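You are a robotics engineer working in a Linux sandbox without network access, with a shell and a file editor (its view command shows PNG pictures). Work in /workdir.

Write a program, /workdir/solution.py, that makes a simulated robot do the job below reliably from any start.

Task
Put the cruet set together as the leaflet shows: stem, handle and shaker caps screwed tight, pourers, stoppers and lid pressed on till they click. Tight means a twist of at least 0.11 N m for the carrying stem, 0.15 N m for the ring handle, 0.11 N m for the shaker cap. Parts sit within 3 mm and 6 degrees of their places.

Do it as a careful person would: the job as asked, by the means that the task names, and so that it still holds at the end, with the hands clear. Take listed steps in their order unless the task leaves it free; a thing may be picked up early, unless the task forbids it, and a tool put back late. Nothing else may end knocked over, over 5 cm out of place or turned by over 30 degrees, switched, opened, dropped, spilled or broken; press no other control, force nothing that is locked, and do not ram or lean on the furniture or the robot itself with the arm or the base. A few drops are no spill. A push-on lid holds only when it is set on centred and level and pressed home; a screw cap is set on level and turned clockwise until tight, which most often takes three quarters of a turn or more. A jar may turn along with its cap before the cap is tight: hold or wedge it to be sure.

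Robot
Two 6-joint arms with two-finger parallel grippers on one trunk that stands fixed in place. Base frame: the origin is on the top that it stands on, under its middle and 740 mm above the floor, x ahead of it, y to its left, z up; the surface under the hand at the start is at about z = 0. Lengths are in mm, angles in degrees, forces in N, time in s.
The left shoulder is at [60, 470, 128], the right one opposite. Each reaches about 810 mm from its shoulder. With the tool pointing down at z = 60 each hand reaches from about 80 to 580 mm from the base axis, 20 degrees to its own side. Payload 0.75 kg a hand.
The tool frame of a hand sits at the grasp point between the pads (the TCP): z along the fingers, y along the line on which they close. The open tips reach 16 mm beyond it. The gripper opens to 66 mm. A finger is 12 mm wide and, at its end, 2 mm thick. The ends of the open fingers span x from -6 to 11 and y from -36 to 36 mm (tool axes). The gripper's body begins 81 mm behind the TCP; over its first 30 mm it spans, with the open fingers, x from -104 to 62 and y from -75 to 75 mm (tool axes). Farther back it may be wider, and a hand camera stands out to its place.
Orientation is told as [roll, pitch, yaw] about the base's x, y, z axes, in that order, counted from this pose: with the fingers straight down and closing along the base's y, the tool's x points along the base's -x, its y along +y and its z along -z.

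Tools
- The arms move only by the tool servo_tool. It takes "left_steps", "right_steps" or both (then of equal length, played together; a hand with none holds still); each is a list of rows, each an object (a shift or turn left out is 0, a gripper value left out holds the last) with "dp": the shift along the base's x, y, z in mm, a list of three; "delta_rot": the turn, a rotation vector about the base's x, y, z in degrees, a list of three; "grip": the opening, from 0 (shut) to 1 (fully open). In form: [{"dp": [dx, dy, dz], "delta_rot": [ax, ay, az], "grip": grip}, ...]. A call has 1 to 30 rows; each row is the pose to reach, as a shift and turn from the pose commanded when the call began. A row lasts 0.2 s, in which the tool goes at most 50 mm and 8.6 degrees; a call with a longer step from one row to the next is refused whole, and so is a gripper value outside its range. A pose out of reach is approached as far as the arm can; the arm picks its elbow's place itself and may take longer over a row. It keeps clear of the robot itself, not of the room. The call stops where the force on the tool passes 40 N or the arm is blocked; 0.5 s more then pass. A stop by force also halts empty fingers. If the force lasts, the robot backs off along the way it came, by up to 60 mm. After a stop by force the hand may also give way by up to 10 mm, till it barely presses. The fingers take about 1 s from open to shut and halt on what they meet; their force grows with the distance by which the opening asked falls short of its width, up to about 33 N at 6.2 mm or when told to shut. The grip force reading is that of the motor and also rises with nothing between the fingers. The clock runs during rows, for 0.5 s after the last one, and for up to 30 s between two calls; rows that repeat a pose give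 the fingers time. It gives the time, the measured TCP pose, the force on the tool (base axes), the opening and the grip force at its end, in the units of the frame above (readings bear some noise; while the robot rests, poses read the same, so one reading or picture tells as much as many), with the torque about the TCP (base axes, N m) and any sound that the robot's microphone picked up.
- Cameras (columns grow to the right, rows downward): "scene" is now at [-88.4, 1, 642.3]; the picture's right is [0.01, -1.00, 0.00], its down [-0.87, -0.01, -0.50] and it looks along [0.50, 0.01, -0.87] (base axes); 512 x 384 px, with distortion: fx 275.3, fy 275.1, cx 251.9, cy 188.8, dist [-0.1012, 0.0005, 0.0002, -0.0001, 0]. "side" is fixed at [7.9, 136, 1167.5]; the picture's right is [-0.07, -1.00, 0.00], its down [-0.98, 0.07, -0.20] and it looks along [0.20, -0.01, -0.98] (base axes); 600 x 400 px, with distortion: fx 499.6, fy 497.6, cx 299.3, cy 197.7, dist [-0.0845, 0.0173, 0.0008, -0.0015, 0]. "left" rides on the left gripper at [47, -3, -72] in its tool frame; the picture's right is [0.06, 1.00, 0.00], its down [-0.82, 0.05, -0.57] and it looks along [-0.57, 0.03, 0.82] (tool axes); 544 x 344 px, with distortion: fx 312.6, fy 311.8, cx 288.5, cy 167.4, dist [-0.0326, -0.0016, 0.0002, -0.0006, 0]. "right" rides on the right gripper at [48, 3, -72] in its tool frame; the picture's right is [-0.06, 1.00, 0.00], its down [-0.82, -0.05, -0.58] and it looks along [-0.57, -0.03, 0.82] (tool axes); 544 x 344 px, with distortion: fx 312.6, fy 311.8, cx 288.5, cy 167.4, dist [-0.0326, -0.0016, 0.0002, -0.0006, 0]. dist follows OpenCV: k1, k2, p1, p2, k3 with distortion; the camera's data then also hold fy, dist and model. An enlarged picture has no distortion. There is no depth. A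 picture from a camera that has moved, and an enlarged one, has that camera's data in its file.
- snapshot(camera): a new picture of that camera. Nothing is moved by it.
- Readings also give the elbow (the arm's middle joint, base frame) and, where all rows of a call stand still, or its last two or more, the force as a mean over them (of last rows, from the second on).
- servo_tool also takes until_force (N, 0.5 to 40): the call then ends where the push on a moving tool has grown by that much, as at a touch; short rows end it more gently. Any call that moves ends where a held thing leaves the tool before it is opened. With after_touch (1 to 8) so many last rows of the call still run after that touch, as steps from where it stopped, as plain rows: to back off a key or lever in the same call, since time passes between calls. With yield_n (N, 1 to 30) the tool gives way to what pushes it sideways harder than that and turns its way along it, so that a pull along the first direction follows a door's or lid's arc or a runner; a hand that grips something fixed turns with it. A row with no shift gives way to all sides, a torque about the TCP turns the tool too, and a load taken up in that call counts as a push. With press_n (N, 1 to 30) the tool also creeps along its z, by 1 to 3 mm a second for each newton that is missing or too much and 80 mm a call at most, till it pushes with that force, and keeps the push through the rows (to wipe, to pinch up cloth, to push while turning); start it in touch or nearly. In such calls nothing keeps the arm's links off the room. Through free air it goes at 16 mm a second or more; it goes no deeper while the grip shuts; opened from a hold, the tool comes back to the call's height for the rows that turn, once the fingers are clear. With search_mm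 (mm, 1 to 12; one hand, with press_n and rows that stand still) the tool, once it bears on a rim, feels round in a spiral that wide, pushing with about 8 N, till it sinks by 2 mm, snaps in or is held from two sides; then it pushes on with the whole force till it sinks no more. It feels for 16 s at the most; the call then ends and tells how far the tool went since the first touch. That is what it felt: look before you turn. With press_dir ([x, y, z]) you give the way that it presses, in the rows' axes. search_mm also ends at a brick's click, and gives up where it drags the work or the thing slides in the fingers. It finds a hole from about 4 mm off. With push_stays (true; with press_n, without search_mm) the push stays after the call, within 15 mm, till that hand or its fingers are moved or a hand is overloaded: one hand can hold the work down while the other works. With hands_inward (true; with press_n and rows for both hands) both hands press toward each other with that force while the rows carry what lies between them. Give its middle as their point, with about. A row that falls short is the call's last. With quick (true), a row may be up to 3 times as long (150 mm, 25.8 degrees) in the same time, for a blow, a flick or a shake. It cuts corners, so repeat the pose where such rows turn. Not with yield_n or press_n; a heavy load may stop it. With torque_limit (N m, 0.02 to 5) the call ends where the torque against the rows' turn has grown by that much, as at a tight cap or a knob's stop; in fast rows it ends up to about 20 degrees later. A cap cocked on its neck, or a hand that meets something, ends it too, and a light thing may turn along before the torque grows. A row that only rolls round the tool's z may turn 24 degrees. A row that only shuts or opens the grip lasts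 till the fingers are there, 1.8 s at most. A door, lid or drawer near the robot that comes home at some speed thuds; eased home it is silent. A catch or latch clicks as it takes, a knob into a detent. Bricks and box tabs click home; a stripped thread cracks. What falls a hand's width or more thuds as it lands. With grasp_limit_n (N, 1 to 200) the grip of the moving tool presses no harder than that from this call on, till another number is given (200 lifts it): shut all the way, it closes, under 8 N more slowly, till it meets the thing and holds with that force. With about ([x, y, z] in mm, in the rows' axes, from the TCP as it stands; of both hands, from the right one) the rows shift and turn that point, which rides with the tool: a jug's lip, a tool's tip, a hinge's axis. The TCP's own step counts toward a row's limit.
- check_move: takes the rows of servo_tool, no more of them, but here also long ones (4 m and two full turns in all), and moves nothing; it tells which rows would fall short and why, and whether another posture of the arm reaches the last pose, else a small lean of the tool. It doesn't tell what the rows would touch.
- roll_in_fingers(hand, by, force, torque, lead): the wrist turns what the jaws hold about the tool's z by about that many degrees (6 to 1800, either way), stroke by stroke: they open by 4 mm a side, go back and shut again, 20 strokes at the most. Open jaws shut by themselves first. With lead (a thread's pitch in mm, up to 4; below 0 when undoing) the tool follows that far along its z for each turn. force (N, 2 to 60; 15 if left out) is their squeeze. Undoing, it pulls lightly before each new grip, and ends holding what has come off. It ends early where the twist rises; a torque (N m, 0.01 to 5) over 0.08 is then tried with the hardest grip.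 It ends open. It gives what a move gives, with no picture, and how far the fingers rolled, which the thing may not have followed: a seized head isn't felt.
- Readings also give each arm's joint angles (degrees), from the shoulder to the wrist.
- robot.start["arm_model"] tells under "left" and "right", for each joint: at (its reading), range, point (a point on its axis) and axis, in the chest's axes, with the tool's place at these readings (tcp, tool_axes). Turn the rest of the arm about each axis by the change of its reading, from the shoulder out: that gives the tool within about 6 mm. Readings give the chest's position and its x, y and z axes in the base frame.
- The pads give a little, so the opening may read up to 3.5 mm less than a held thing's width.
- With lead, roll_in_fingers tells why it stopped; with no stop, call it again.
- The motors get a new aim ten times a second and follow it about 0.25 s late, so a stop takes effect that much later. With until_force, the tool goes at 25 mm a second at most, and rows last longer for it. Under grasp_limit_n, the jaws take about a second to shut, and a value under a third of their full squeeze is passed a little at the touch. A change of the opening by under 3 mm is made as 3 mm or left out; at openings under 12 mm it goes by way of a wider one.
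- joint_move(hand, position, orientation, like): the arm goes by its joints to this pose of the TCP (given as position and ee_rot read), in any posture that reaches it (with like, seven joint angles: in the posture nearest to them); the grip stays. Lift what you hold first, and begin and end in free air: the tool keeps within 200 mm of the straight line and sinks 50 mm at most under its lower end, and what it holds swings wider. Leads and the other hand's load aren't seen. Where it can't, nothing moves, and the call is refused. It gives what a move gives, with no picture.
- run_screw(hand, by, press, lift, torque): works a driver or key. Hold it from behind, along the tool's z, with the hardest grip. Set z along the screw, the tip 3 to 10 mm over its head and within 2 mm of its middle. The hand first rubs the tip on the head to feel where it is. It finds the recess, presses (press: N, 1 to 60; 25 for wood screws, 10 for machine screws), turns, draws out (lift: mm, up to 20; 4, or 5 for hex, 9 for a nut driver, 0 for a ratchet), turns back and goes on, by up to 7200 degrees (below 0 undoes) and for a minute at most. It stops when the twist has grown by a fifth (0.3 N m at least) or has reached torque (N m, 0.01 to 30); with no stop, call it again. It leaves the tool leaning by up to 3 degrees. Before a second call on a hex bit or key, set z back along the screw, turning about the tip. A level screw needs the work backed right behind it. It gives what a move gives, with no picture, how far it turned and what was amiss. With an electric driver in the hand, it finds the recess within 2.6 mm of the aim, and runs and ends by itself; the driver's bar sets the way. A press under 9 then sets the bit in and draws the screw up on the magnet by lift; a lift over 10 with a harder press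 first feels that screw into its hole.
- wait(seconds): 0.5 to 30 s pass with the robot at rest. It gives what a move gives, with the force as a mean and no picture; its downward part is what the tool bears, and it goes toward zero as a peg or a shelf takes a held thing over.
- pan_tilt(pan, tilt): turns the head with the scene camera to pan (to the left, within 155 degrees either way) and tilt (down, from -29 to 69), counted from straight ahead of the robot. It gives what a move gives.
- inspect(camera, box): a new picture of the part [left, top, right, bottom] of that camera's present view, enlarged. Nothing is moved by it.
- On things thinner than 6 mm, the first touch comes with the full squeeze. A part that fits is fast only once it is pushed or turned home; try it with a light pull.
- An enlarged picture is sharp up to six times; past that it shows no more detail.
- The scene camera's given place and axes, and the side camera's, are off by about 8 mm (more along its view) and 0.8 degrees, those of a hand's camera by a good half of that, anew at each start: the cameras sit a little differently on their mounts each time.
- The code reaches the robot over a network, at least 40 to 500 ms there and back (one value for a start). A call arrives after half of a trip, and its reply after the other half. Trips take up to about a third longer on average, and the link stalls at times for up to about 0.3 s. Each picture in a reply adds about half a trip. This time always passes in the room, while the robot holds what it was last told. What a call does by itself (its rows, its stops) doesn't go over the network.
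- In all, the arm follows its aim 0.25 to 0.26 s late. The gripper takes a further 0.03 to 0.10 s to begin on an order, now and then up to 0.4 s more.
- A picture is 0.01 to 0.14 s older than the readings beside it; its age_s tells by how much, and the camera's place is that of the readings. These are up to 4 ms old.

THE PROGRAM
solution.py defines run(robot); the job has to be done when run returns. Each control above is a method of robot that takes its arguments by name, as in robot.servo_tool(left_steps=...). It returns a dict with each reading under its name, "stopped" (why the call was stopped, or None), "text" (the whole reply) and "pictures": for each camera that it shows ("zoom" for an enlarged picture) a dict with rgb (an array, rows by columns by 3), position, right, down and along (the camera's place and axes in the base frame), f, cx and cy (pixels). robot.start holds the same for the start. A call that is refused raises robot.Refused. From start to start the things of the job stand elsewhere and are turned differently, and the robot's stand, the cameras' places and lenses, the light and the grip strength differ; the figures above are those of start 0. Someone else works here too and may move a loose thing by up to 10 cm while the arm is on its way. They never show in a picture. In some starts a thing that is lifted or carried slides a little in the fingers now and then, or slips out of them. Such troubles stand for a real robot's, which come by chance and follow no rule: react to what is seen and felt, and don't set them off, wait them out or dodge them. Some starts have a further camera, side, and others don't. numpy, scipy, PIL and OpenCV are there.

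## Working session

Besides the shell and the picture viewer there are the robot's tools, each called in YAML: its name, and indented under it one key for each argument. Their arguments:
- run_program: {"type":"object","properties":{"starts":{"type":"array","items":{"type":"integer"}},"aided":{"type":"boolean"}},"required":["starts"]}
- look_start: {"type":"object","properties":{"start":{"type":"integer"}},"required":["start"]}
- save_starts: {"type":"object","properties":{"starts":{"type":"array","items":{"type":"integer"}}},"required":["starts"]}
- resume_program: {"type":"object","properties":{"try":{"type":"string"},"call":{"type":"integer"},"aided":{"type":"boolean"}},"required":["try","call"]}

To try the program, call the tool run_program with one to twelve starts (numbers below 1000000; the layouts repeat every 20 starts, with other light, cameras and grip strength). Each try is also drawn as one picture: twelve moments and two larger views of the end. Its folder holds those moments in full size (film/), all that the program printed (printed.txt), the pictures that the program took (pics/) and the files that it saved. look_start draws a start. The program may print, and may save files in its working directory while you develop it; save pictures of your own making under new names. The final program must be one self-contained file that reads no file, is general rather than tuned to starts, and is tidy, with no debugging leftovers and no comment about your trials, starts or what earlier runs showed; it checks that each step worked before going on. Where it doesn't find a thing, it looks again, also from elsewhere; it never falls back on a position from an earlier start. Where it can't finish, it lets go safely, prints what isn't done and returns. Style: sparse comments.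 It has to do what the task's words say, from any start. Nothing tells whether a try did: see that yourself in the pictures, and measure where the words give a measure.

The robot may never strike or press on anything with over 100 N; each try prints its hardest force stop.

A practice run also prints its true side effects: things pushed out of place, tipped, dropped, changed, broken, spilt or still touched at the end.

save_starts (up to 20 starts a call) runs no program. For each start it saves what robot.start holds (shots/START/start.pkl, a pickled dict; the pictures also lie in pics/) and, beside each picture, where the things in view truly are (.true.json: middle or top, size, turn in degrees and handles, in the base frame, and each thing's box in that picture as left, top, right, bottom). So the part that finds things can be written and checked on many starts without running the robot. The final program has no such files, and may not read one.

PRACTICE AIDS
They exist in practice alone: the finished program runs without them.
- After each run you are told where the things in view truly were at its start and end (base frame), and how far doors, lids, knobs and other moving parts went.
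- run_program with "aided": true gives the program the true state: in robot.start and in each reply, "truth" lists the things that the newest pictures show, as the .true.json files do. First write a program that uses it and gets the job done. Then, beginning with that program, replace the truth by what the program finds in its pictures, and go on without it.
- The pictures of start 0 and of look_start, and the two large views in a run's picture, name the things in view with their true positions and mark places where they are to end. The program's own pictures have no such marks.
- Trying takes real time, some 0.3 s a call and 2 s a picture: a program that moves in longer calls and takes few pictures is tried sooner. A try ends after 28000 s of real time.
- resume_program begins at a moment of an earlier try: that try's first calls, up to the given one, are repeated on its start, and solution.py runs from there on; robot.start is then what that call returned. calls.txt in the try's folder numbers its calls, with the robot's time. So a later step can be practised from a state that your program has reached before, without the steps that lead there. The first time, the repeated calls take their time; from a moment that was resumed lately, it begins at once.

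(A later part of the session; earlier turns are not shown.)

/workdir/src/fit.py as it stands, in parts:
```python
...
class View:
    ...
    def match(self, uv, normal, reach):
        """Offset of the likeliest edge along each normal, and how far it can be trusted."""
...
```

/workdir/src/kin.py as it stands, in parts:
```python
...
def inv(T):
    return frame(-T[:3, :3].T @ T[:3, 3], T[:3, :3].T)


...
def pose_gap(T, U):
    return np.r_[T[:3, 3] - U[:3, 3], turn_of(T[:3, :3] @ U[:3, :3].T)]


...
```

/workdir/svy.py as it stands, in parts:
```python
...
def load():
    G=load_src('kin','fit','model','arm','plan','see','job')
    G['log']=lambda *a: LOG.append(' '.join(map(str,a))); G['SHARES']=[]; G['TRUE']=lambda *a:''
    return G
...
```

```bash
cd /workdir && f=runs/026_start227/trace.txt; grep -m1 CALIBRATED $f | cut -c1-250; sed -n '/CHECKPOINT oil_cruet/,/CHECKPOINT vinegar_cruet/p' $f | grep -v 'survey \(block\|tray\|cup\|oil\)\|settle\|TEXT stops' | cut -c1-215 | head -64
```

```text
CALIBRATED 11 [ 0.4 -0.1 -0.  -1.9  0.4 -2.9  0.4  0.2 -0.7 -0.6  0.  -2.   7.3 -4.3  1.2] 2.9636178116423957 <block 278,-53 z0-46 y-72 t0 err [1.4 1.1 0. ]>
CHECKPOINT oil_cruet call 158 t 319.0
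#159 t=325.1 servo_tool right n=25 [[-69.0, -496.4, 34.8], [-0.9, -1.2, 30.5]]  -> p=[248.7, -536.5, 237.3] r=[0.5, 0.0, -22.4] F=[2.9, 0.4, 2.7] M=[-0.1, -0.03, -0.09] w=24.6 g=0.0 
SURVEY call 165 t 325.1 cpu 2.0 unknown [] off [('vinegar stopper', '<vinegar stopper 250,-300 z4-20 y-58 t90 err [5.5 0.2 0. ]>'), ('pepper shaker', '<pepper shaker 205,-374 z4-66 y-89 t0 err [ 5.  -1.8 -0.2]>')]
CHOOSE oil cruet left 0.5 0.5 10 [356.3 253.2  57.9  48.5   0.   10. ]  False
#166 t=332.7 servo_tool left n=14 [[106.7, -291.3, -94.8], [-7.5, 10.4, 28.3]]  -> p=[357.6, 250.4, 142.1] r=[0.2, 11.6, 52.3] F=[-6.7, 4.7, -2.0] M=[0.07, -0.07, -0.14] w=24.8 g=0.1 
#167 t=334.0 servo_tool left n=1 [1.0]  -> p=[357.6, 249.4, 142.1] r=[0.0, 11.8, 52.4] F=[-3.7, 2.4, 0.7] M=[0.08, 0.01, 0.0] w=66.0 g=0.0 
   fit 26 OIL call 168 share 0.70 n 308 moved [ 0.7 -1.5  1.2 -0.2 -0.1 -0. ] at [354.5 249.    5.1]
   found [ 0.6 -1.4  1.2  0.   0.   0. ] <oil cruet 355,248 z4-109 y-100 t0 err [-0.5  1.1  0.6]>
#169 t=335.3 servo_tool left n=1 [1.0]  -> p=[357.7, 249.3, 142.2] r=[0.0, 11.8, 52.4] F=[-4.2, 3.1, -0.8] M=[0.09, 0.02, -0.03] w=66.0 g=0.0 
#170 t=336.5 servo_tool left n=2 [[-2.2, 0.4, -14.3], [0.3, 0.5, -0.4]]  -> p=[357.9, 249.1, 131.3] r=[-0.2, 11.8, 52.3] F=[1.2, 0.3, 3.0] M=[0.07, 0.04, 0.02] w=66.0 g=0.0 
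#171 t=338.4 servo_tool left n=6 [[-0.3, -1.1, -67.0], [0.3, -0.0, 0.4]]  -> p=[357.2, 246.9, 64.5] r=[0.0, 11.4, 52.8] F=[1.5, -0.8, 3.7] M=[0.08, 0.05, 0.04] w=66.0 g=0.2 
#172 t=339.7 servo_tool left n=3 [[1.7, 3.0, -5.2], [-0.0, 0.0, 0.5]]  -> p=[356.2, 247.2, 59.5] r=[-0.2, 11.4, 52.8] F=[0.2, -0.6, 3.4] M=[0.09, 0.09, 0.02] w=66.0 g=0.1 
#173 t=341.4 servo_tool left n=3 [0.0]  -> p=[355.8, 246.9, 58.3] r=[0.0, 11.6, 52.8] F=[-2.0, 0.4, 4.0] M=[-0.23, -0.1, -0.01] w=53.1 g=29.9 
   fit 27 OIL call 174 share 0.68 n 175 moved [ 0.8  0.6  2.3 -0.1 -0.3 -0.1] at [354.9 249.2   7.3]
#175 t=344.1 servo_tool left n=8 [[3.3, -1.6, 39.1], [-0.6, -1.2, 0.2]]  -> p=[355.4, 248.0, 85.0] r=[0.4, 11.4, 52.9] F=[0.1, 0.3, -6.2] M=[-0.12, -0.09, -0.03] w=53.1 g=29.8 
   fit 28 OIL call 176 share 0.65 n 155 moved [ 1.8  2.7  0.6  2.4 -1.9  0.1] at [356.3 253.4  35. ]
#177 t=347.8 servo_tool left n=12 [[-69.3, -233.0, 18.7], [-2.7, 4.4, 14.6]]  -> p=[290.0, 17.6, 107.4] r=[1.9, 14.7, 68.0] F=[-4.5, 9.5, -3.4] M=[-0.09, -0.1, -0.04] w=53.1 g=29.7 
   fit 29 OIL call 178 share 0.67 n 153 moved [ 0.4 -0.1 -0.3 -0.1 -0.4 -0.3] at [291.1  19.6  56.4]
   vantage 79 79 [0. 0. 0.]
   fit 30 BLOCK call 179 share 0.94 n 77 moved [-0.   0.1  0.2 -0.1  0.   0.2] at [279.6 -51.3   0.2]
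#180 t=350.0 servo_tool left n=3 [[2.1, 4.2, -14.5], [0.6, 0.7, 1.0]]  -> p=[290.7, 17.6, 97.5] r=[2.1, 14.9, 68.9] F=[-0.6, -0.7, 1.8] M=[0.14, 0.0, -0.01] w=53.1 g=29.9 
#181 t=351.1 servo_tool left n=2 [[1.1, -0.1, -3.7], [-0.1, -0.2, -0.5]]  -> p=[291.4, 17.1, 93.8] r=[2.0, 14.9, 68.6] F=[-0.3, -1.1, 2.1] M=[0.1, 0.0, 0.03] w=53.1 g=29.8 
#182 t=352.2 servo_tool left n=2 [[0.4, 0.2, -3.9], [-0.0, 0.0, 0.2]]  -> p=[291.8, 17.9, 90.2] r=[1.9, 14.9, 68.6] F=[-0.3, 0.0, 2.4] M=[0.11, -0.01, 0.05] w=53.1 g=29.7 
   above [-0.1  0.4 26.1]
#183 t=353.7 servo_tool left n=4 [[0.1, -0.1, -6.5], [0.0, -0.0, 0.0]]  -> p=[292.5, 18.0, 88.4] r=[1.9, 15.0, 68.8] F=[1.9, -1.4, 9.2] M=[0.21, 0.09, -0.07] w=53.1 g=30.1 
   peck -2.5 [ 0.5  0.4 24.3] mouth 22.0
#184 t=355.5 servo_tool left n=5 [[-1.3, -3.7, 28.5], [-1.3, -1.0, -0.1]]  -> p=[292.0, 19.1, 93.7] r=[2.5, 14.6, 68.6] F=[0.7, -0.8, -6.0] M=[-0.11, 0.01, -0.08] w=53.1 g=30.0 
   fit 31 OIL call 185 share 0.69 n 144 moved [ 0.5  0.4 -0.2  0.4 -0.4 -0.2] at [292.4  21.3  42.5]
#186 t=357.0 servo_tool left n=2 [[1.3, 3.4, -7.5], [-0.0, 0.9, 0.7]]  -> p=[291.9, 17.5, 93.0] r=[2.3, 15.0, 69.0] F=[5.9, -10.0, -1.7] M=[0.09, 0.01, -0.07] w=53.1 g=30.2 
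#187 t=358.1 servo_tool left n=2 [[0.1, -0.1, -2.9], [-0.5, -0.0, -0.4]]  -> p=[292.0, 17.4, 90.1] r=[2.2, 15.6, 69.0] F=[5.4, -9.6, -1.6] M=[0.14, 0.05, 0.08] w=53.1 g=30.0 
   above [ 0.  -0.1 25.8]
#188 t=359.7 servo_tool left n=4 [[-1.4, -0.3, -16.8], [1.0, 0.6, -0.1]]  -> p=[291.3, 17.9, 88.7] r=[2.4, 15.8, 69.1] F=[1.9, -2.5, 8.9] M=[0.17, 0.06, 0.03] w=53.1 g=29.8 
   peck -2.5 [-0.9  0.3 24.4] mouth 22.0
#189 t=361.4 servo_tool left n=5 [[-0.6, -3.3, 28.5], [-1.3, -1.0, -0.0]]  -> p=[291.1, 18.7, 95.8] r=[2.6, 15.6, 69.2] F=[0.7, -0.2, -6.9] M=[-0.11, -0.01, -0.06] w=53.1 g=30.0 
   fit 32 OIL call 190 share 0.70 n 137 moved [ 0.4  0.4 -0.2  0.4 -0.3 -0.2] at [291.7  21.   44.6]
#191 t=362.9 servo_tool left n=2 [[1.1, -0.4, -13.8], [0.4, 1.0, 0.3]]  -> p=[291.3, 15.9, 96.6] r=[2.3, 16.3, 69.4] F=[-2.7, 3.6, -1.6] M=[-0.02, -0.07, 0.05] w=53.1 g=29.7 
#192 t=364.1 servo_tool left n=2 [[1.6, 5.0, -9.9], [1.0, 0.1, -0.1]]  -> p=[292.5, 19.5, 90.8] r=[2.5, 16.0, 69.3] F=[0.5, -1.0, 1.2] M=[0.04, 0.15, 0.09] w=53.1 g=29.9 
#193 t=365.2 servo_tool left n=2 [[-2.4, -5.7, 3.7], [-0.4, -0.2, 0.0]]  -> p=[293.7, 18.2, 88.9] r=[2.5, 15.8, 69.8] F=[-1.7, 5.5, -1.6] M=[0.05, 0.08, -0.1] w=53.1 g=29.8 
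#194 t=366.3 servo_tool left n=2 [[-1.3, -1.4, 10.1], [-1.1, -0.5, -0.6]]  -> p=[292.7, 17.5, 90.7] r=[2.7, 16.0, 69.3] F=[1.0, 0.1, -4.8] M=[0.04, 0.12, 0.03] w=53.1 g=29.5 
   above [ 0.5  0.7 26.2]
#195 t=367.9 servo_tool left n=4 [[-1.5, 2.7, -19.5], [1.4, 0.8, 0.1]]  -> p=[293.2, 17.1, 88.6] r=[2.2, 16.3, 69.1] F=[3.1, -0.9, 9.9] M=[0.2, -0.04, 0.02] w=53.1 g=29.5 
   peck -2.5 [ 1.3 -0.1 24.1] mouth 22.0
#196 t=370.2 servo_tool left n=8 [[1.4, -1.6, 40.6], [-1.3, -0.9, 0.2]]  -> p=[292.6, 18.1, 106.2] r=[2.8, 15.5, 69.4] F=[1.6, -0.7, -6.8] M=[-0.1, 0.0, -0.09] w=53.1 g=29.2 
   fit 33 OIL call 197 share 0.72 n 135 moved [ 0.   0.  -0.1  0.  -0.  -0. ] at [293.1  20.4  54.9]
   vantage 75 75 [0. 0. 0.]
   fit 34 BLOCK call 198 share 0.93 n 85 moved [-0.5  0.2  0.  -0.1  0.   0.1] at [279.1 -51.    0. ]
#199 t=372.5 servo_tool left n=3 [[0.6, 4.1, -15.0], [0.3, 0.4, 0.1]]  -> p=[291.9, 18.2, 99.6] r=[2.6, 15.9, 69.3] F=[6.0, -8.0, -1.1] M=[0.06, 0.11, -0.04] w=53.1 g=29.3 
#200 t=373.6 servo_tool left n=2 [[-2.0, -0.6, -15.3], [0.9, 0.6, 0.0]]  -> p=[291.4, 17.6, 94.1] r=[2.3, 16.3, 69.4] F=[0.8, -0.2, 1.8] M=[0.11, 0.02, 0.04] w=53.1 g=29.6 
#201 t=374.7 servo_tool left n=2 [[0.9, 0.8, -4.0], [0.4, -0.0, 0.5]]  -> p=[291.9, 18.4, 90.6] r=[2.4, 16.0, 69.7] F=[0.8, 0.0, 1.1] M=[0.02, 0.12, -0.08] w=53.1 g=30.0 
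   above [ 0.3  0.1 26.2]
#202 t=376.2 servo_tool left n=4 [[-0.9, -0.7, -6.3], [-0.2, 0.0, -0.4]]  -> p=[292.4, 18.1, 88.3] r=[2.3, 16.0, 69.5] F=[2.5, -1.1, 9.3] M=[0.27, 0.04, 0.06] w=53.1 g=29.3 
   peck -2.5 [ 0.8 -0.2 23.9] mouth 22.0
#203 t=378.0 servo_tool left n=5 [[1.5, -2.3, 28.5], [-1.3, -1.0, 0.3]]  -> p=[291.0, 19.0, 95.0] r=[3.1, 15.7, 69.5] F=[0.3, 0.6, -5.5] M=[-0.11, 0.0, -0.08] w=53.1 g=29.8 
   fit 35 OIL call 204 share 0.70 n 135 moved [ 0.  0.  0.  0. -0. -0.] at [291.4  21.1  43.9]
#205 t=379.6 servo_tool left n=2 [[-2.7, 1.4, -8.0], [0.5, 0.3, 0.1]]  -> p=[291.2, 18.5, 91.4] r=[2.7, 15.8, 69.9] F=[5.5, -8.2, -3.1] M=[-0.07, -0.1, -0.05] w=53.1 g=29.4 
#206 t=380.7 servo_tool left n=2 [[-1.3, -1.3, -2.4], [-0.3, 0.0, -0.7]]  -> p=[290.0, 18.5, 91.5] r=[2.9, 15.7, 69.8] F=[0.2, 0.1, -4.2] M=[-0.03, -0.08, 0.03] w=53.1 g=29.9 
#207 t=381.9 servo_tool left n=2 [[0.2, -0.6, 0.7], [-0.3, -0.2, -0.1]]  -> p=[289.3, 16.6, 91.4] r=[2.4, 16.0, 69.6] F=[3.3, -5.0, -3.0] M=[0.0, -0.01, 0.03] w=53.1 g=30.0 
#208 t=383.0 servo_tool left n=2 [[3.9, 2.7, -10.7], [1.0, 0.7, 0.4]]  -> p=[289.3, 16.0, 91.0] r=[2.3, 16.3, 69.4] F=[0.4, -1.8, 1.2] M=[0.14, 0.02, 0.04] w=53.1 g=29.2 
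#209 t=384.1 servo_tool left n=2 [[2.4, -1.0, 3.0], [-0.1, -0.3, 0.5]]  -> p=[289.9, 18.0, 90.3] r=[2.4, 15.8, 69.3] F=[-5.9, 7.7, -2.9] M=[-0.11, 0.0, -0.02] w=53.1 g=29.9 
   above [-0.2  0.7 25.9]
#210 t=385.6 servo_tool left n=4 [[-1.8, 1.7, -9.8], [0.3, 0.3, -0.4]]  -> p=[290.3, 17.0, 88.5] r=[2.2, 16.3, 69.4] F=[1.1, -1.8, 7.4] M=[0.19, 0.04, 0.01] w=53.1 g=29.8 
   peck -2.5 [ 0.1 -0.8 24.1] mouth 22.0
#211 t=387.3 servo_tool left n=5 [[1.6, -2.1, 28.5], [-1.3, -1.0, 0.3]]  -> p=[290.4, 18.0, 95.6] r=[2.6, 15.8, 69.5] F=[1.0, -1.3, -6.8] M=[-0.11, -0.07, -0.08] w=53.1 g=30.2 
   fit 36 OIL call 212 share 0.70 n 135 moved [ 0.1  0.  -0.1  0.  -0.  -0. ] at [290.9  20.   44.1]
```

```bash
cd /workdir && cat showfit.py && python3 showfit.py 026_start227 tmp/a.png 3 1 26 27 28 29 33 30; f=runs/026_start227/trace.txt; sed -n '/CHECKPOINT oil_cruet/,/CHECKPOINT vinegar_cruet/p' $f | grep 'fit .* OIL\|SETBACK\|CHOOSE\|seated\|placed\|found' | awk '/fit/{ if (n++ % 6 == 0) print; next} {print}' | cut -c1-170
```

```text
"""python3 showfit.py RUN out cols scale n1 n2 ... : draws saved fits (yellow guess, magenta fit)"""
from dev import *
G=load_src('kin','fit','model'); globals().update(G)
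def loadfit(run,n):
    D=pickle.load(open(f'/workdir/runs/{run}/fits/{n if isinstance(n,str) else "%03d"%n}.pkl','rb'))
    v=View(dict(rgb=cv2.imdecode(D['jpg'],1),f=D['f'],cx=D['centre'][0]+.5,cy=D['centre'][1]+.5),D['camera']); v.covered=cv2.imdecode(D['covered'],0)
    D['view']=v
    if 'kind' in D: D['shapes']=G[D['kind'][0]].shapes; D['screen']=[(G[k].shapes,T) for k,T in D['others']]
    return D
def picture(run,n,guess=True):
    D=loadfit(run,n); v=D['view']
    if 'things' in D: return draw(v,[(G[k].shapes,T,(255,0,255)) for _,k,T in D['things']])
    im=draw(v,[(D['shapes'],D['guess'],(0,255,255))]*guess+[(D['shapes'],D['pose'],(255,0,255))],others=D['screen'])
    im[v.covered>0]=im[v.covered>0]//2+np.array([40,0,0],np.uint8)
    cv2.putText(im,f"{n} {D['share']:.2f}",(3,16),0,0.6,(0,0,255),2); return im
if __name__=='__main__':
    run,out,cols,scale=sys.argv[1:5]; ims=[]
    for n in sys.argv[5:]:
        if ':' in n: run,n=n.split(':')
        ims.append(picture(run,int(n) if n.isdigit() else n))
    mont(ims,out,int(cols),float(scale))
CHOOSE oil cruet left 0.5 0.5 10 [356.3 253.2  57.9  48.5   0.   10. ]  False
   fit 26 OIL call 168 share 0.70 n 308 moved [ 0.7 -1.5  1.2 -0.2 -0.1 -0. ] at [354.5 249.    5.1]
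   found [ 0.6 -1.4  1.2  0.   0.   0. ] <oil cruet 355,248 z4-109 y-100 t0 err [-0.5  1.1  0.6]>
   fit 33 OIL call 197 share 0.72 n 135 moved [ 0.   0.  -0.1  0.  -0.  -0. ] at [293.1  20.4  54.9]
   fit 41 OIL call 240 share 0.72 n 138 moved [ 0.  -0.1 -0.1 -0.1  0.  -0. ] at [292.8  20.7  56.2]
   fit 49 OIL call 279 share 0.71 n 139 moved [-0.  -0.1 -0.1 -0.1  0.1 -0. ] at [291.2  21.5  57.9]
   fit 57 OIL call 317 share 0.70 n 140 moved [ 0.1 -0.  -0.1 -0.1 -0.  -0.1] at [290.8  17.6  54.3]
SETBACK the oil cruet does not go into its place
   fit 65 OIL call 367 share 0.71 n 137 moved [ 0.   0.1  0.1  0.1 -0.1  0. ] at [292.9  20.9  43.5]
   fit 73 OIL call 411 share 0.69 n 138 moved [-0.1  0.1  0.3  0.1  0.   0.1] at [292.   19.9  43.9]
   fit 81 OIL call 451 share 0.69 n 140 moved [ 0.   0.1  0.   0.1 -0.1  0. ] at [293.3  22.5  43.5]
   fit 89 OIL call 493 share 0.67 n 142 moved [ 0.1 -0.3 -0.2 -0.3  0.  -0.2] at [289.3  19.4  45.8]
SETBACK the oil cruet does not go into its place
   fit 97 OIL call 541 share 0.65 n 144 moved [ 0.  -0.1 -0.1 -0.1  0.1 -0.1] at [289.   20.9  41. ]
   fit 105 OIL call 591 share 0.65 n 143 moved [ 0.  -0.  -0.2 -0.   0.  -0.1] at [292.2  20.3  43.4]
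   fit 113 OIL call 636 share 0.67 n 143 moved [ 0.1  0.2  0.3  0.2 -0.1  0.1] at [293.5  20.4  42.8]
   fit 121 OIL call 677 share 0.66 n 145 moved [-0.1  0.2  0.2  0.1 -0.   0.1] at [292.8  22.8  44.7]
SETBACK the oil cruet does not go into its place
   fit 128 OIL call 715 share 0.67 n 142 moved [-0.2 -0.2  0.  -0.1  0.2 -0.2] at [198.8  80.4  28.7]
CHOOSE oil cruet left 2.0 2.0 20 [204.2  83.9  53.1  31.5   0.   20. ]  False
   found [-0.5  0.3  1.9  0.   0.   0. ] <oil cruet 199,81 z0-105 y136 t0 err [-0.2  0.2  1.4]>
   fit 135 OIL call 759 share 0.65 n 106 moved [-0.2  0.3 -0.   0.2  0.1  0.1] at [291.1  19.7  43.5]
   fit 143 OIL call 806 share 0.67 n 106 moved [ 0. -0.  0. -0. -0. -0.] at [293.3  21.3  45. ]
   fit 151 OIL call 853 share 0.67 n 106 moved [-0.  -0.1  0.  -0.   0.  -0. ] at [289.7  22.2  45.4]
   seated oil cruet pecks 16 [1.5 1.9] [1. 1. 1.] [-0.  0.  1.]
   placed oil cruet 0.67 [ 0.3 -0.1  1.6] <oil cruet 293,19 z13-118 y154 t0 err [-0.3  1.3  1.2]> <block 278,-52 z0-46 y-71 t0 err [1.  1.1 0. ]>
```

View /workdir/tmp/a.png

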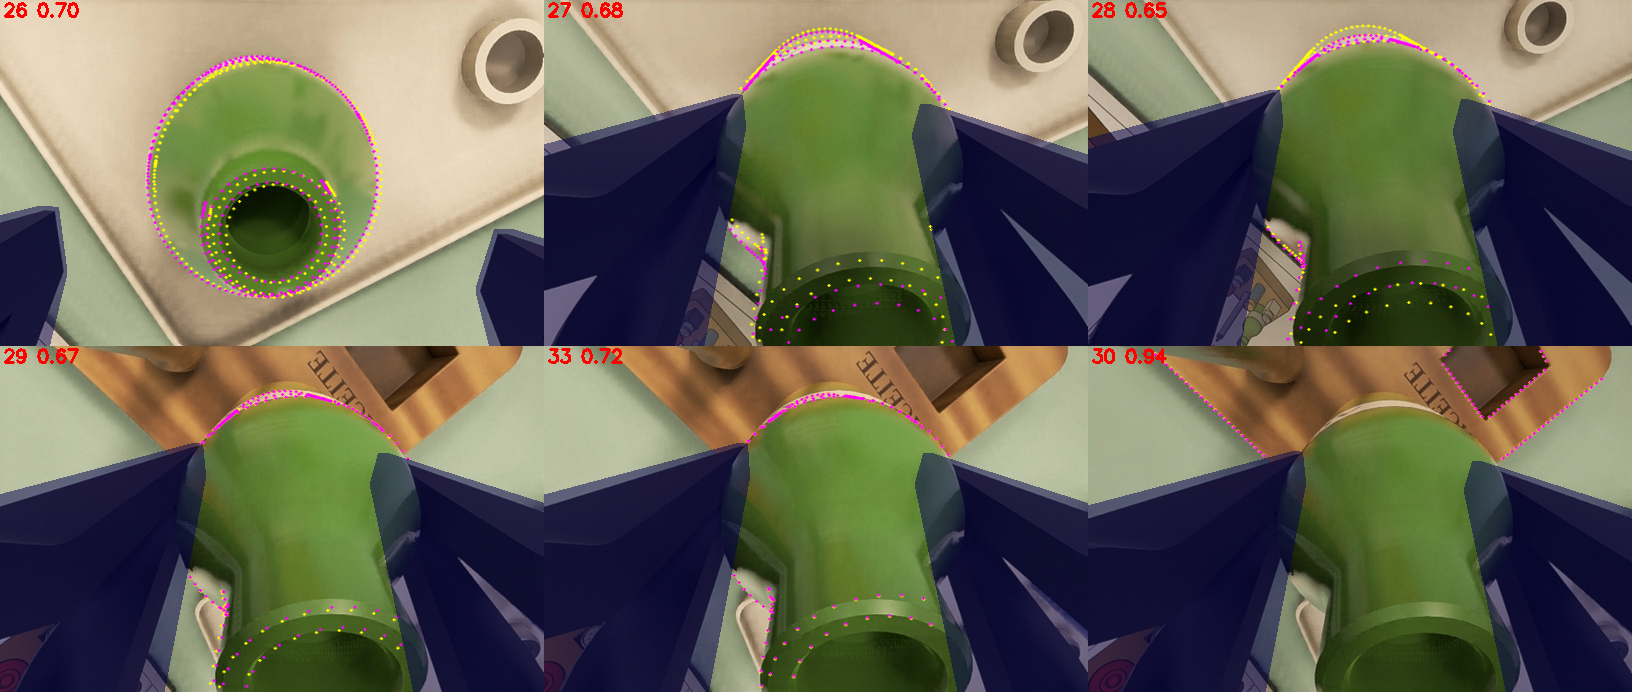

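```bash
cd /workdir && cat > hands.py <<'E'
"""episodes(run): per carried part, the fit numbers in hand and the outcome"""
import re, glob, pickle, numpy as np
def episodes(run):
    out=[]; ep=None; found=False
    for l in open(f'/workdir/runs/{run}/trace.txt'):
        if l.startswith('CHOOSE'): ep=dict(run=run,name=re.match(r'CHOOSE (.*?) (left|right)',l)[1],lean=int(re.search(r'(left|right) \S+ \S+ (\S+)',l)[2]),fits=[],base=[],kind=None,pecks=0,first=None,setbacks=0); found=False; out.append(ep)
        elif ep is None: continue
        elif l.startswith('   fit') and 'done' not in ep:
            w=l.split()
            if not found: ep['kind']=w[2]; ep['close']=int(w[1])
            elif w[2]==ep['kind']: ep['fits'].append(int(w[1]))
            else: ep['base'].append(int(w[1]))
        elif l.startswith('   found'): found=True
        elif l.startswith('   peck'):
            ep['pecks']+=1
            if ep['first'] is None: ep['first']=ep['fits'][-1]
        elif l.startswith('SETBACK'): ep['setbacks']+=1
        elif l.startswith('   seated'):
            ep['done']=True; a=re.findall(r'\[(.*?)\]',l); ep['nudge']=np.array(a[0].split(),float); ep['off']=np.array(a[1].split(),float)
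    return [e for e in out if e['pecks']]
def D(run,n): return pickle.load(open(f'/workdir/runs/{run}/fits/{n:03d}.pkl','rb'))
RUNS=[p.split('/')[-1] for p in sorted(glob.glob('/workdir/runs/02[46]_start*'))]
E
cat > tmp/c.py <<'E'
from svy import *
from hands import *
np.set_printoptions(precision=1,suppress=True,linewidth=200)
import collections
tab=collections.defaultdict(list)
for run in RUNS:
    for e in episodes(run):
        d0,d1=D(run,e['fits'][0]),D(run,e['first'])
        tab[e['kind']].append(e['pecks'])
        if e['pecks']>3:
            # change from the standing estimate to the estimate at the first peck, in base axes at the seat
            g=pose_gap(d1['pose'], d1['camera']@inv(d0['camera'])@d0['guess'])
            print(run[-3:],e['name'],'lean',e['lean'],'pecks',e['pecks'],'fits',e['fits'][0],e['first'],'base',e['base'][0],'share %.2f'%d1['share'],'change',g,'nudge',e.get('nudge'))
for k,v in tab.items(): print(k,sorted(v))
E
python3 - < tmp/c.py
```

```text
183 stem lean 0 pecks 4 fits 13 15 base 16 share 0.83 change [-0.9  0.2 -1.   0.1  0.7 -0. ] nudge [0.5 0.6]
183 oil cruet lean 10 pecks 5 fits 31 33 base 34 share 0.70 change [ 0.8  0.8 -0.4  0.1 -0.1 -0. ] nudge [-0.9 -0.2]
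183 pot lean 5 pecks 7 fits 118 120 base 121 share 0.76 change [-0.1 -0.1 -0.3 -0.2 -0.   0. ] nudge [-0.3  1.1]
185 oil stopper lean 81 pecks 7 fits 56 58 base 59 share 0.88 change [-0.9  0.7 -1.   0.5 -0.6 -0.1] nudge [-0.3  1.1]
185 salt cap lean 10 pecks 5 fits 93 95 base 96 share 0.93 change [-0.6 -0.2 -0.4  0.  -0.1  0. ] nudge [-0.9 -0.2]
187 oil pourer lean 69 pecks 5 fits 41 43 base 44 share 0.83 change [ 0.3  0.8  0.5 -0.1  0.2  0. ] nudge [-0.9 -0.2]
187 oil stopper lean 81 pecks 5 fits 60 62 base 63 share 0.91 change [ 0.3  0.7 -0.8 -0.2  0.3  0. ] nudge [-0.9 -0.2]
189 stem lean 0 pecks 4 fits 14 16 base 17 share 0.80 change [ 0.6  0.7  1.  -0.1  0.7 -0. ] nudge [0.5 0.6]
189 oil pourer lean 0 pecks 8 fits 45 47 base 48 share 0.77 change [ 0.4  0.5  2.6 -0.3 -0.2  0. ] nudge [-0.6 -1.1]
189 vinegar pourer lean 69 pecks 4 fits 61 63 base 64 share 0.75 change [-0.1  0.6  0.2  0.1 -0.9  0.2] nudge [0.5 0.6]
189 oil stopper lean 75 pecks 4 fits 72 74 base 75 share 0.89 change [-1.1  0.9 -1.3 -0.2  0.1  0. ] nudge [0.5 0.6]
189 pepper cap lean 0 pecks 5 fits 122 124 base 125 share 0.87 change [-0.1 -0.1  0.3 -0.2  0.  -0. ] nudge [-0.9 -0.2]
189 ring lean 15 pecks 5 fits 152 157 base 155 share 0.72 change [-5.   0.5  0.5  0.7  7.2 -4.6] nudge [-0.5 -0.9]
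190 oil cruet lean 10 pecks 4 fits 28 30 base 31 share 0.66 change [-0.4 -0.3 -0.6  0.4  0.   0.1] nudge [0.5 0.6]
190 oil stopper lean 69 pecks 12 fits 66 68 base 69 share 0.94 change [-0.5 -0.2 -0.1 -2.1 -0.1  0.5] nudge [-1.   1.5]
190 ring lean 5 pecks 8 fits 148 150 base 151 share 0.69 change [-1.4 -1.8  0.2 -2.2  1.1 -0.3] nudge [-0.6 -1.1]
194 oil stopper lean 87 pecks 8 fits 57 59 base 60 share 0.94 change [ 0.4  0.5  0.1 -0.   0.8  0. ] nudge [-0.6 -1.1]
199 vinegar pourer lean 0 pecks 8 fits 48 50 base 51 share 0.69 change [-0.3  0.4 -1.   0.8  0.6  0. ] nudge [-0.6 -1.1]
199 vinegar stopper lean 69 pecks 7 fits 76 78 base 79 share 0.94 change [ 0.2 -0.1  0.6  0.   0.2  0. ] nudge [-0.3  1.1]
199 pepper shaker lean 15 pecks 5 fits 97 99 base 100 share 0.63 change [-1.3  0.2 -0.4  0.1  1.   0.1] nudge [-0.9 -0.2]
224 stem lean 15 pecks 4 fits 14 16 base 17 share 0.85 change [-0.6 -0.   0.6 -1.   0.1  0.3] nudge [0.5 0.6]
224 oil pourer lean 68 pecks 8 fits 50 52 base 53 share 0.75 change [-0.2  0.3  0.2  1.  -0.4 -0.3] nudge [-0.6 -1.1]
224 oil stopper lean 5 pecks 4 fits 73 75 base 76 share 0.84 change [ 0.1  0.1  0.3 -0.3 -0.7 -0.1] nudge [0.5 0.6]
224 salt shaker lean 15 pecks 4 fits 93 95 base 96 share 0.74 change [ 0.3 -0.4  0.5 -0.4  0.2 -0.1] nudge [0.5 0.6]
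224 pot lean 15 pecks 4 fits 135 137 base 138 share 0.72 change [ 0.  -0.3  0.2 -0.3  0.3  0.2] nudge [0.5 0.6]
227 oil cruet lean 10 pecks 72 fits 27 29 base 30 share 0.67 change [ 2.1  3.9  2.3  2.7 -1.9 -0.3] nudge None
227 oil cruet lean 20 pecks 16 fits 130 132 base 133 share 0.65 change [ 0.4  0.4 -1.1 -0.1 -0.  -0. ] nudge [1.5 1.9]
227 vinegar stopper lean 68 pecks 7 fits 192 194 base 195 share 0.89 change [-0.9  0.3 -0.8  0.7  0.2 -0.2] nudge [-1.3 -0.6]
227 salt shaker lean 15 pecks 5 fits 207 209 base 210 share 0.75 change [ 0.1 -0.5  0.1 -0.5 -0.2  0. ] nudge [-0.9 -0.2]
228 oil stopper lean 78 pecks 8 fits 53 55 base 56 share 0.93 change [-0.3  0.1 -1.   0.1  1.3  0.2] nudge [-0.6 -1.1]
229 pot lean 5 pecks 4 fits 117 119 base 120 share 0.85 change [-0.1 -0.6  0.2 -0.7  0.2  0.1] nudge [0.5 0.6]
231 oil stopper lean 88 pecks 5 fits 59 61 base 62 share 0.91 change [ 0.4  1.6 -2.9  0.7 -0.2 -0. ] nudge [-0.9 -0.2]
234 stem lean 10 pecks 4 fits 14 16 base 17 share 0.76 change [ 0.4 -1.  -0.2 -1.  -0.3  0. ] nudge [0.5 0.6]
234 oil cruet lean 10 pecks 36 fits 31 33 base 34 share 0.66 change [-0.5 -0.2 -0.3  0.2  0.1 -0.1] nudge [-1.   1.5]
234 vinegar pourer lean 63 pecks 8 fits 101 103 base 104 share 0.77 change [-0.3 -0.2 -0.4  0.3  1.2 -0.4] nudge [-0.6 -1.1]
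234 vinegar stopper lean 73 pecks 13 fits 125 127 base 128 share 0.93 change [-0.3 -0.9  0.2 -0.2  0.3 -0.1] nudge [-1.5 -0.8]
234 pepper shaker lean 20 pecks 16 fits 154 156 base 157 share 0.63 change [ 0.1 -0.1  0.3 -0.1 -0.1 -0.3] nudge [-0.2 -1.9]
235 ring lean 5 pecks 24 fits 132 134 base 135 share 0.77 change [ 1.2 -0.6  0.8 -0.6 -0.7 -0.2] nudge None
236 oil stopper lean 78 pecks 5 fits 57 59 base 60 share 0.96 change [ 0.3  0.5  0.5 -0.1  0.7  0.1] nudge [-0.9 -0.2]
236 salt shaker lean 30 pecks 11 fits 79 81 base 82 share 0.80 change [-0.  -0.   0.4 -0.1  0.2  0.2] nudge None
238 oil cruet lean 10 pecks 7 fits 28 30 base 31 share 0.74 change [-0.3 -0.2 -5.6  0.3 -0.4  0. ] nudge [-0.3  1.1]
238 oil stopper lean 83 pecks 7 fits 64 66 base 67 share 0.93 change [-0.3  0.2 -1.1  0.  -0.5 -0. ] nudge [-0.3  1.1]
238 salt shaker lean 35 pecks 10 fits 86 88 base 89 share 0.83 change [-0.1  0.2 -0.6  0.3  0.2  0.1] nudge [-1.4  0.6]
238 salt cap lean 0 pecks 5 fits 110 112 base 113 share 0.88 change [-0.9 -0.7 -0.2 -0.4  0.1  0. ] nudge [-0.9 -0.2]
STEM [1, 1, 1, 1, 1, 1, 1, 1, 1, 1, 1, 1, 1, 2, 2, 2, 2, 2, 2, 3, 4, 4, 4, 4]
OIL [1, 1, 1, 1, 1, 1, 1, 1, 1, 1, 1, 1, 1, 1, 1, 2, 2, 2, 3, 4, 5, 7, 16, 36, 72]
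VINEGAR [1, 1, 1, 1, 1, 1, 1, 1, 1, 1, 1, 1, 1, 1, 1, 1, 1, 1, 1, 1, 2, 2, 3, 3]
OIL_POURER [1, 1, 1, 1, 1, 1, 1, 1, 1, 1, 1, 1, 1, 1, 2, 2, 2, 2, 2, 2, 5, 8, 8]
VINEGAR_POURER [1, 1, 1, 1, 1, 1, 1, 1, 1, 1, 1, 1, 1, 1, 1, 1, 2, 2, 2, 3, 4, 8, 8]
OIL_STOPPER [1, 1, 1, 1, 1, 1, 1, 1, 1, 2, 2, 3, 4, 4, 5, 5, 5, 7, 7, 8, 8, 12]
VINEGAR_STOPPER [1, 1, 1, 1, 1, 1, 2, 2, 2, 2, 2, 2, 2, 2, 2, 3, 3, 3, 3, 7, 7, 13]
SHAKER [1, 1, 1, 1, 1, 1, 1, 1, 1, 1, 1, 1, 1, 1, 1, 1, 1, 1, 1, 1, 1, 1, 1, 1, 1, 1, 2, 2, 2, 2, 2, 2, 2, 2, 3, 3, 3, 4, 5, 5, 10, 11, 16]
CAP [1, 1, 1, 1, 1, 1, 1, 1, 1, 1, 1, 1, 1, 1, 1, 1, 1, 1, 1, 1, 1, 1, 1, 1, 1, 1, 1, 1, 1, 1, 1, 1, 2, 2, 2, 2, 3, 5, 5, 5]
POT [1, 1, 1, 1, 1, 1, 1, 1, 1, 1, 2, 2, 2, 2, 2, 2, 3, 4, 4, 7]
LID [1, 1, 1, 1, 1, 1, 1, 1, 1, 1, 1, 1, 1, 1, 1, 1, 1, 1, 1, 2]
RING [1, 1, 1, 1, 1, 1, 1, 1, 1, 1, 1, 1, 2, 2, 2, 2, 2, 5, 8, 24]
```

```bash
cd /workdir && pk(){ echo "== $1 $2"; sed -n "/CHECKPOINT $2/,/CHECKPOINT $3/p" runs/026_start$1/trace.txt | grep '  peck\|SETBACK\|seated\|placed\|found' | tail -n $4 | sed 's/mouth.*//; s/   peck//; s/  */ /g' | tr '\n' ';' | cut -c1-1500; echo; }; pk 227 oil_cruet vinegar_cruet 19; pk 234 oil_cruet vinegar_cruet 40; pk 234 pepper_shaker salt_cap 19; pk 238 salt_shaker pepper_shaker 13; pk 236 salt_shaker pepper_shaker 30; pk 235 ring XX 32; python3 showfit.py 026_start227 tmp/a.png 3 1 129 132 133 026_start234:33 34 156 157 026_start238:88 89
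```

```text
== 227 oil_cruet
 found [-0.5 0.3 1.9 0. 0. 0. ] <oil cruet 199,81 z0-105 y136 t0 err [-0.2 0.2 1.4]>; -5.0 [ 0.2 -0.9 21.1] ; -5.0 [ 0.9 -0.1 21.6] ; -5.0 [ 0.6 -0.3 21.4] ; -5.0 [ 1.4 -0.1 21.1] ; -5.0 [ 0.3 -1.8 22.4] ; -5.0 [ 0.3 -0.6 21.2] ; -5.0 [ 0.4 0.5 21.8] ; -5.0 [-0.4 -0.8 21.3] ; -2.5 [ 0.3 -1.4 23.2] ; -2.5 [ 1.5 -2. 24. ] ; -2.5 [ 0.7 -1.1 24.6] ; -2.5 [ 0.3 -1.2 22.7] ; -5.0 [ 0.6 -1.3 22.5] ; -5.0 [ 1. -0.6 20.2] ; -2.5 [ 0.8 -3.2 22.7] ; -24.0 [-0.4 -1. 1. ] ; seated oil cruet pecks 16 [1.5 1.9] [1. 1. 1.] [-0. 0. 1.]; placed oil cruet 0.67 [ 0.3 -0.1 1.6] <oil cruet 293,19 z13-118 y154 t0 err [-0.3 1.3 1.2]> <block 278,-52 z0-46 y-71 t0 err [1. 1.1 0. ]>;

== 234 oil_cruet
 found [-4.4 2.1 2.7 0. 0. 0. ] <oil cruet 401,236 z4-109 y-90 t0 err [ 1.3 -2.4 2.3]>; -5.0 [ 1. -0.2 20.8] ; -5.0 [ 1.2 -0.1 21.1] ; -5.0 [ 0.8 1.2 20.7] ; -5.0 [ 0.8 0. 21.3] ; -5.0 [ 0. -0.1 22.6] ; -5.0 [-0.2 0.4 22.1] ; -5.0 [ 0.8 0.2 21.7] ; -2.5 [ 0.5 -2. 23.2] ; -2.5 [ 0.6 -1.3 23.2] ; -2.5 [ 0.5 -1.4 22.8] ; -5.0 [ 0.5 -0.7 22.6] ; -2.5 [ 0.5 -2.1 22.9] ; -2.5 [-0.6 -0.1 23.2] ; -2.5 [ 0. 0.2 23.2] ; -5.0 [ 1.3 0.2 21.2] ; -2.5 [-0.1 -0.5 23.2] ; -5.0 [-0.1 0.7 21.2] ; -2.5 [ 0.8 -0.5 22.8] ; -5.0 [ 0.4 -0.7 22.2] ; -5.0 [ 0.6 -0.4 20.4] ; -5.0 [ 0.8 -1.8 22.2] ; -5.0 [-0.7 0.4 20.3] ; -5.0 [ 0.5 -0.1 21.7] ; -5.0 [ 1.1 -1.1 21.7] ;SETBACK the oil cruet does not go into its place; -2.5 [ 0.5 -1.9 23.4] ; -5.0 [ 0.9 1.2 21.4] ; -2.5 [ 0.8 0.2 22.8] ; -5.0 [ 0.8 -0.6 22.4] ; -2.5 [ 0.4 -0.8 22.9] ; -2.5 [ 0.1 -1.1 22.8] ; -2.5 [-0.2 -0.3 22.7] ; -2.5 [ 0.3 -1.5 22.8] ; -5.0 [ 0.7 0.2 20.9] ; -2.5 [ 0. -0.7 23. ] ; -2.5 [-0.3 -0.1 23. ] ; -24.0 [1. 0.7 2.6] ; seated oil cruet pecks 12 [-1. 1.5] [0. 2.2 2.6] [-0. 0. 1.]; placed oil cruet 0.69 [-0.8 0.3 1.4] <oil cruet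 244,9 z13-118 y44 t0 err [ 2.2 -4.6 0.2]> <block 287,-50 z0-46 y-24 t0 err [ 2. -5.1 0. ]>;

== 234 pepper_shaker
 found [-4.5 1.6 -1.2 0. 0. -0.9] <pepper shaker 245,-364 z4-66 y-89 t0 err [-4.8 -4.8 -1.3]>; -5.0 [ 0.1 0.1 20.9] ; -5.0 [-0.2 0.3 21.6] ; -5.0 [ 1. 3.1 21.8] ; -5.0 [ 1.1 1.7 21.8] ; -5.0 [ 1.5 1.8 21.8] ; -5.0 [ 1. -0.3 21.8] ; -5.0 [ 2.2 2.4 22. ] ; -5.0 [ 0.6 2. 22.2] ; -5.0 [ 1.7 2.4 22.1] ; -5.0 [ 1.6 1.7 21.9] ; -5.0 [ 1. 1.5 20.8] ; -5.0 [ 1.7 1.8 21.5] ; -5.0 [ 0.3 0.1 20.3] ; -5.0 [ 1.4 1.6 21.6] ; -5.0 [ 1. 1.8 21.6] ; -24.0 [0.3 0.4 0.1] ; seated pepper shaker pecks 16 [-0.2 -1.9] [ 0. -1.5 0.1] [0. 0. 1.]; placed pepper shaker 0.66 [ 0.8 -0.3 0.3] <pepper shaker 334,-107 z13-75 y156 t0 err [ 1.9 -4.5 0.5]> <block 287,-50 z0-46 y-24 t0 err [ 2.2 -3.5 0. ]>;

== 238 salt_shaker
 found [-1.9 0.3 0.3 0. 0. 0.4] <salt shaker 245,257 z4-66 y-89 t0 err [3. 8. 0.2]>; -5.0 [ 1.4 -0.2 21.8] ; -5.0 [ 0.8 -1.6 21.9] ; -5.0 [ 0.5 -2.4 22.1] ; -5.0 [ 0.7 -1.4 21.6] ; -5.0 [-0.1 0.1 20.5] ; -5.0 [ 0.6 -2.4 22.1] ; -5.0 [-0.2 -1.9 21.1] ; -5.0 [ 0.7 -2.5 22.2] ; -5.0 [ 0.4 -0.3 21.6] ; -24.0 [-0.2 0.1 0.1] ; seated salt shaker pecks 10 [-1.4 0.6] [-1.5 0.6 0.1] [-0. -0. 1.]; placed salt shaker 0.86 [ 0. -0.7 0.3] <salt shaker 226,-41 z13-75 y80 t0 err [4.4 5.1 1.5]> <block 296,-19 z0-46 y-10 t0 err [5. 4.4 0. ]>;

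== 236 salt_shaker
SETBACK the salt shaker is not where it was seen; found [-0.8 -1.5 -0.7 0. 0. -1.6] <salt shaker 235,243 z4-66 y-94 t0 err [ 4.3 -2. -0.9]>; -24.0 [ 2.5 -2.4 16. ] ; -24.0 [ 1.5 -3.1 16.1] ; -24.0 [ 2.1 -2.8 16.3] ; -2.5 [ 0.1 -0.7 24.6] ; -2.5 [ 0.3 -0.3 24.6] ; -2.5 [ 0. -1.1 24.5] ; -2.5 [ 0.4 -0.8 28.5] ; -2.5 [-0.6 -2.4 28.1] ;SETBACK the salt shaker has shifted too far in the fingers; -2.5 [ 0.8 -1.1 26.9] ; -2.5 [ 0.3 -0.7 26.9] ; -2.5 [ 0.3 -1.3 27. ] ;SETBACK the salt shaker has shifted too far in the fingers; found [-1.9 -1.2 -0.9 0. 0. 0.1] <salt shaker 216,243 z4-66 y-90 t0 err [ 3.2 -1.2 -0.9]>; -5.0 [-0.6 -0.9 21.1] ; -24.0 [-1.2 -1. 1.1] ; seated salt shaker pecks 2 [ 0. -0.] [-1.2 -1. 1.1] [-0. 0. 1.]; placed salt shaker 0.73 [-1.2 -0.4 0.6] <salt shaker 193,-88 z13-75 y-10 t0 err [ 4.2 -2. 1.2]> <block 264,-67 z0-46 y-10 t0 err [ 5.1 -1.5 0. ]>;

== 235 ring
 found [-1.9 -0.4 -1.6 0. 0. -0.2] <ring 424,-156 z4-64 y-96 t0 err [ 5.1 0.3 -1.6]>; found [ 3.2 -1.4 0.8 0. 0. 2.3] <ring 96,-1 z0-60 y45 t0 err [ 7.2 -0.4 0.8]>; -5.0 [0.1 0.2 9.7] ; -5.0 [ 0.8 -0.8 9.8] ; -5.0 [ 1.3 -0.1 10. ] ; -5.0 [ 0.5 -0.3 10. ] ; -7.5 [ 0.2 -0.2 9.6] ; -5.0 [ 0. -0.4 9.9] ; -7.5 [-0. 0.2 9.7] ; -5.0 [ 1.3 -1.1 9.9] ; -5.0 [ 0.7 -1.5 9.9] ; -5.0 [-0.6 0.7 10.4] ; -5.0 [ 0.2 -0.6 10.1] ; -2.5 [ 1.4 -1.9 13.7] ; -5.0 [ 0.6 -0. 9.9] ; -5.0 [-0.3 0.1 9.9] ; -5.0 [ 0.6 -0.3 9.8] ; -7.5 [ 0.3 -0.7 9.5] ; -7.5 [ 1.2 -0.3 9.4] ; -5.0 [-0.2 -0.3 9.7] ; -7.5 [-0.9 -0.7 9.6] ; -5.0 [ 0.4 -0.4 10.1] ; -5.0 [ 1.1 -1.6 10. ] ; -5.0 [ 1.4 -1.3 9.9] ; -5.0 [-0.1 -0.8 10.1] ; -5.0 [ 0. -1.6 9.8] ;SETBACK the ring does not go into its place;SETBACK the ring cannot be brought to its place as it is held; found [ 1.9 -0.3 1.4 0. 0. 1.4] <ring 93,2 z0-60 y40 t0 err [ 6.3 -0.8 1.4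]>; -12.0 [ 0.5 -0.6 4.1] ; seated ring pecks 1 [-0. 0.] [ 0.5 -0.6 4.1] [-0. 0. 1.]; placed ring 0.75 [-0.3 -0.2 4.6] <ring 309,24 z159-219 y155 t0 err [5.6 3.1 1.6]> <stem 309,24 z35-165 y-170 t0 err [ 5.7 3. -0. ]>;
```

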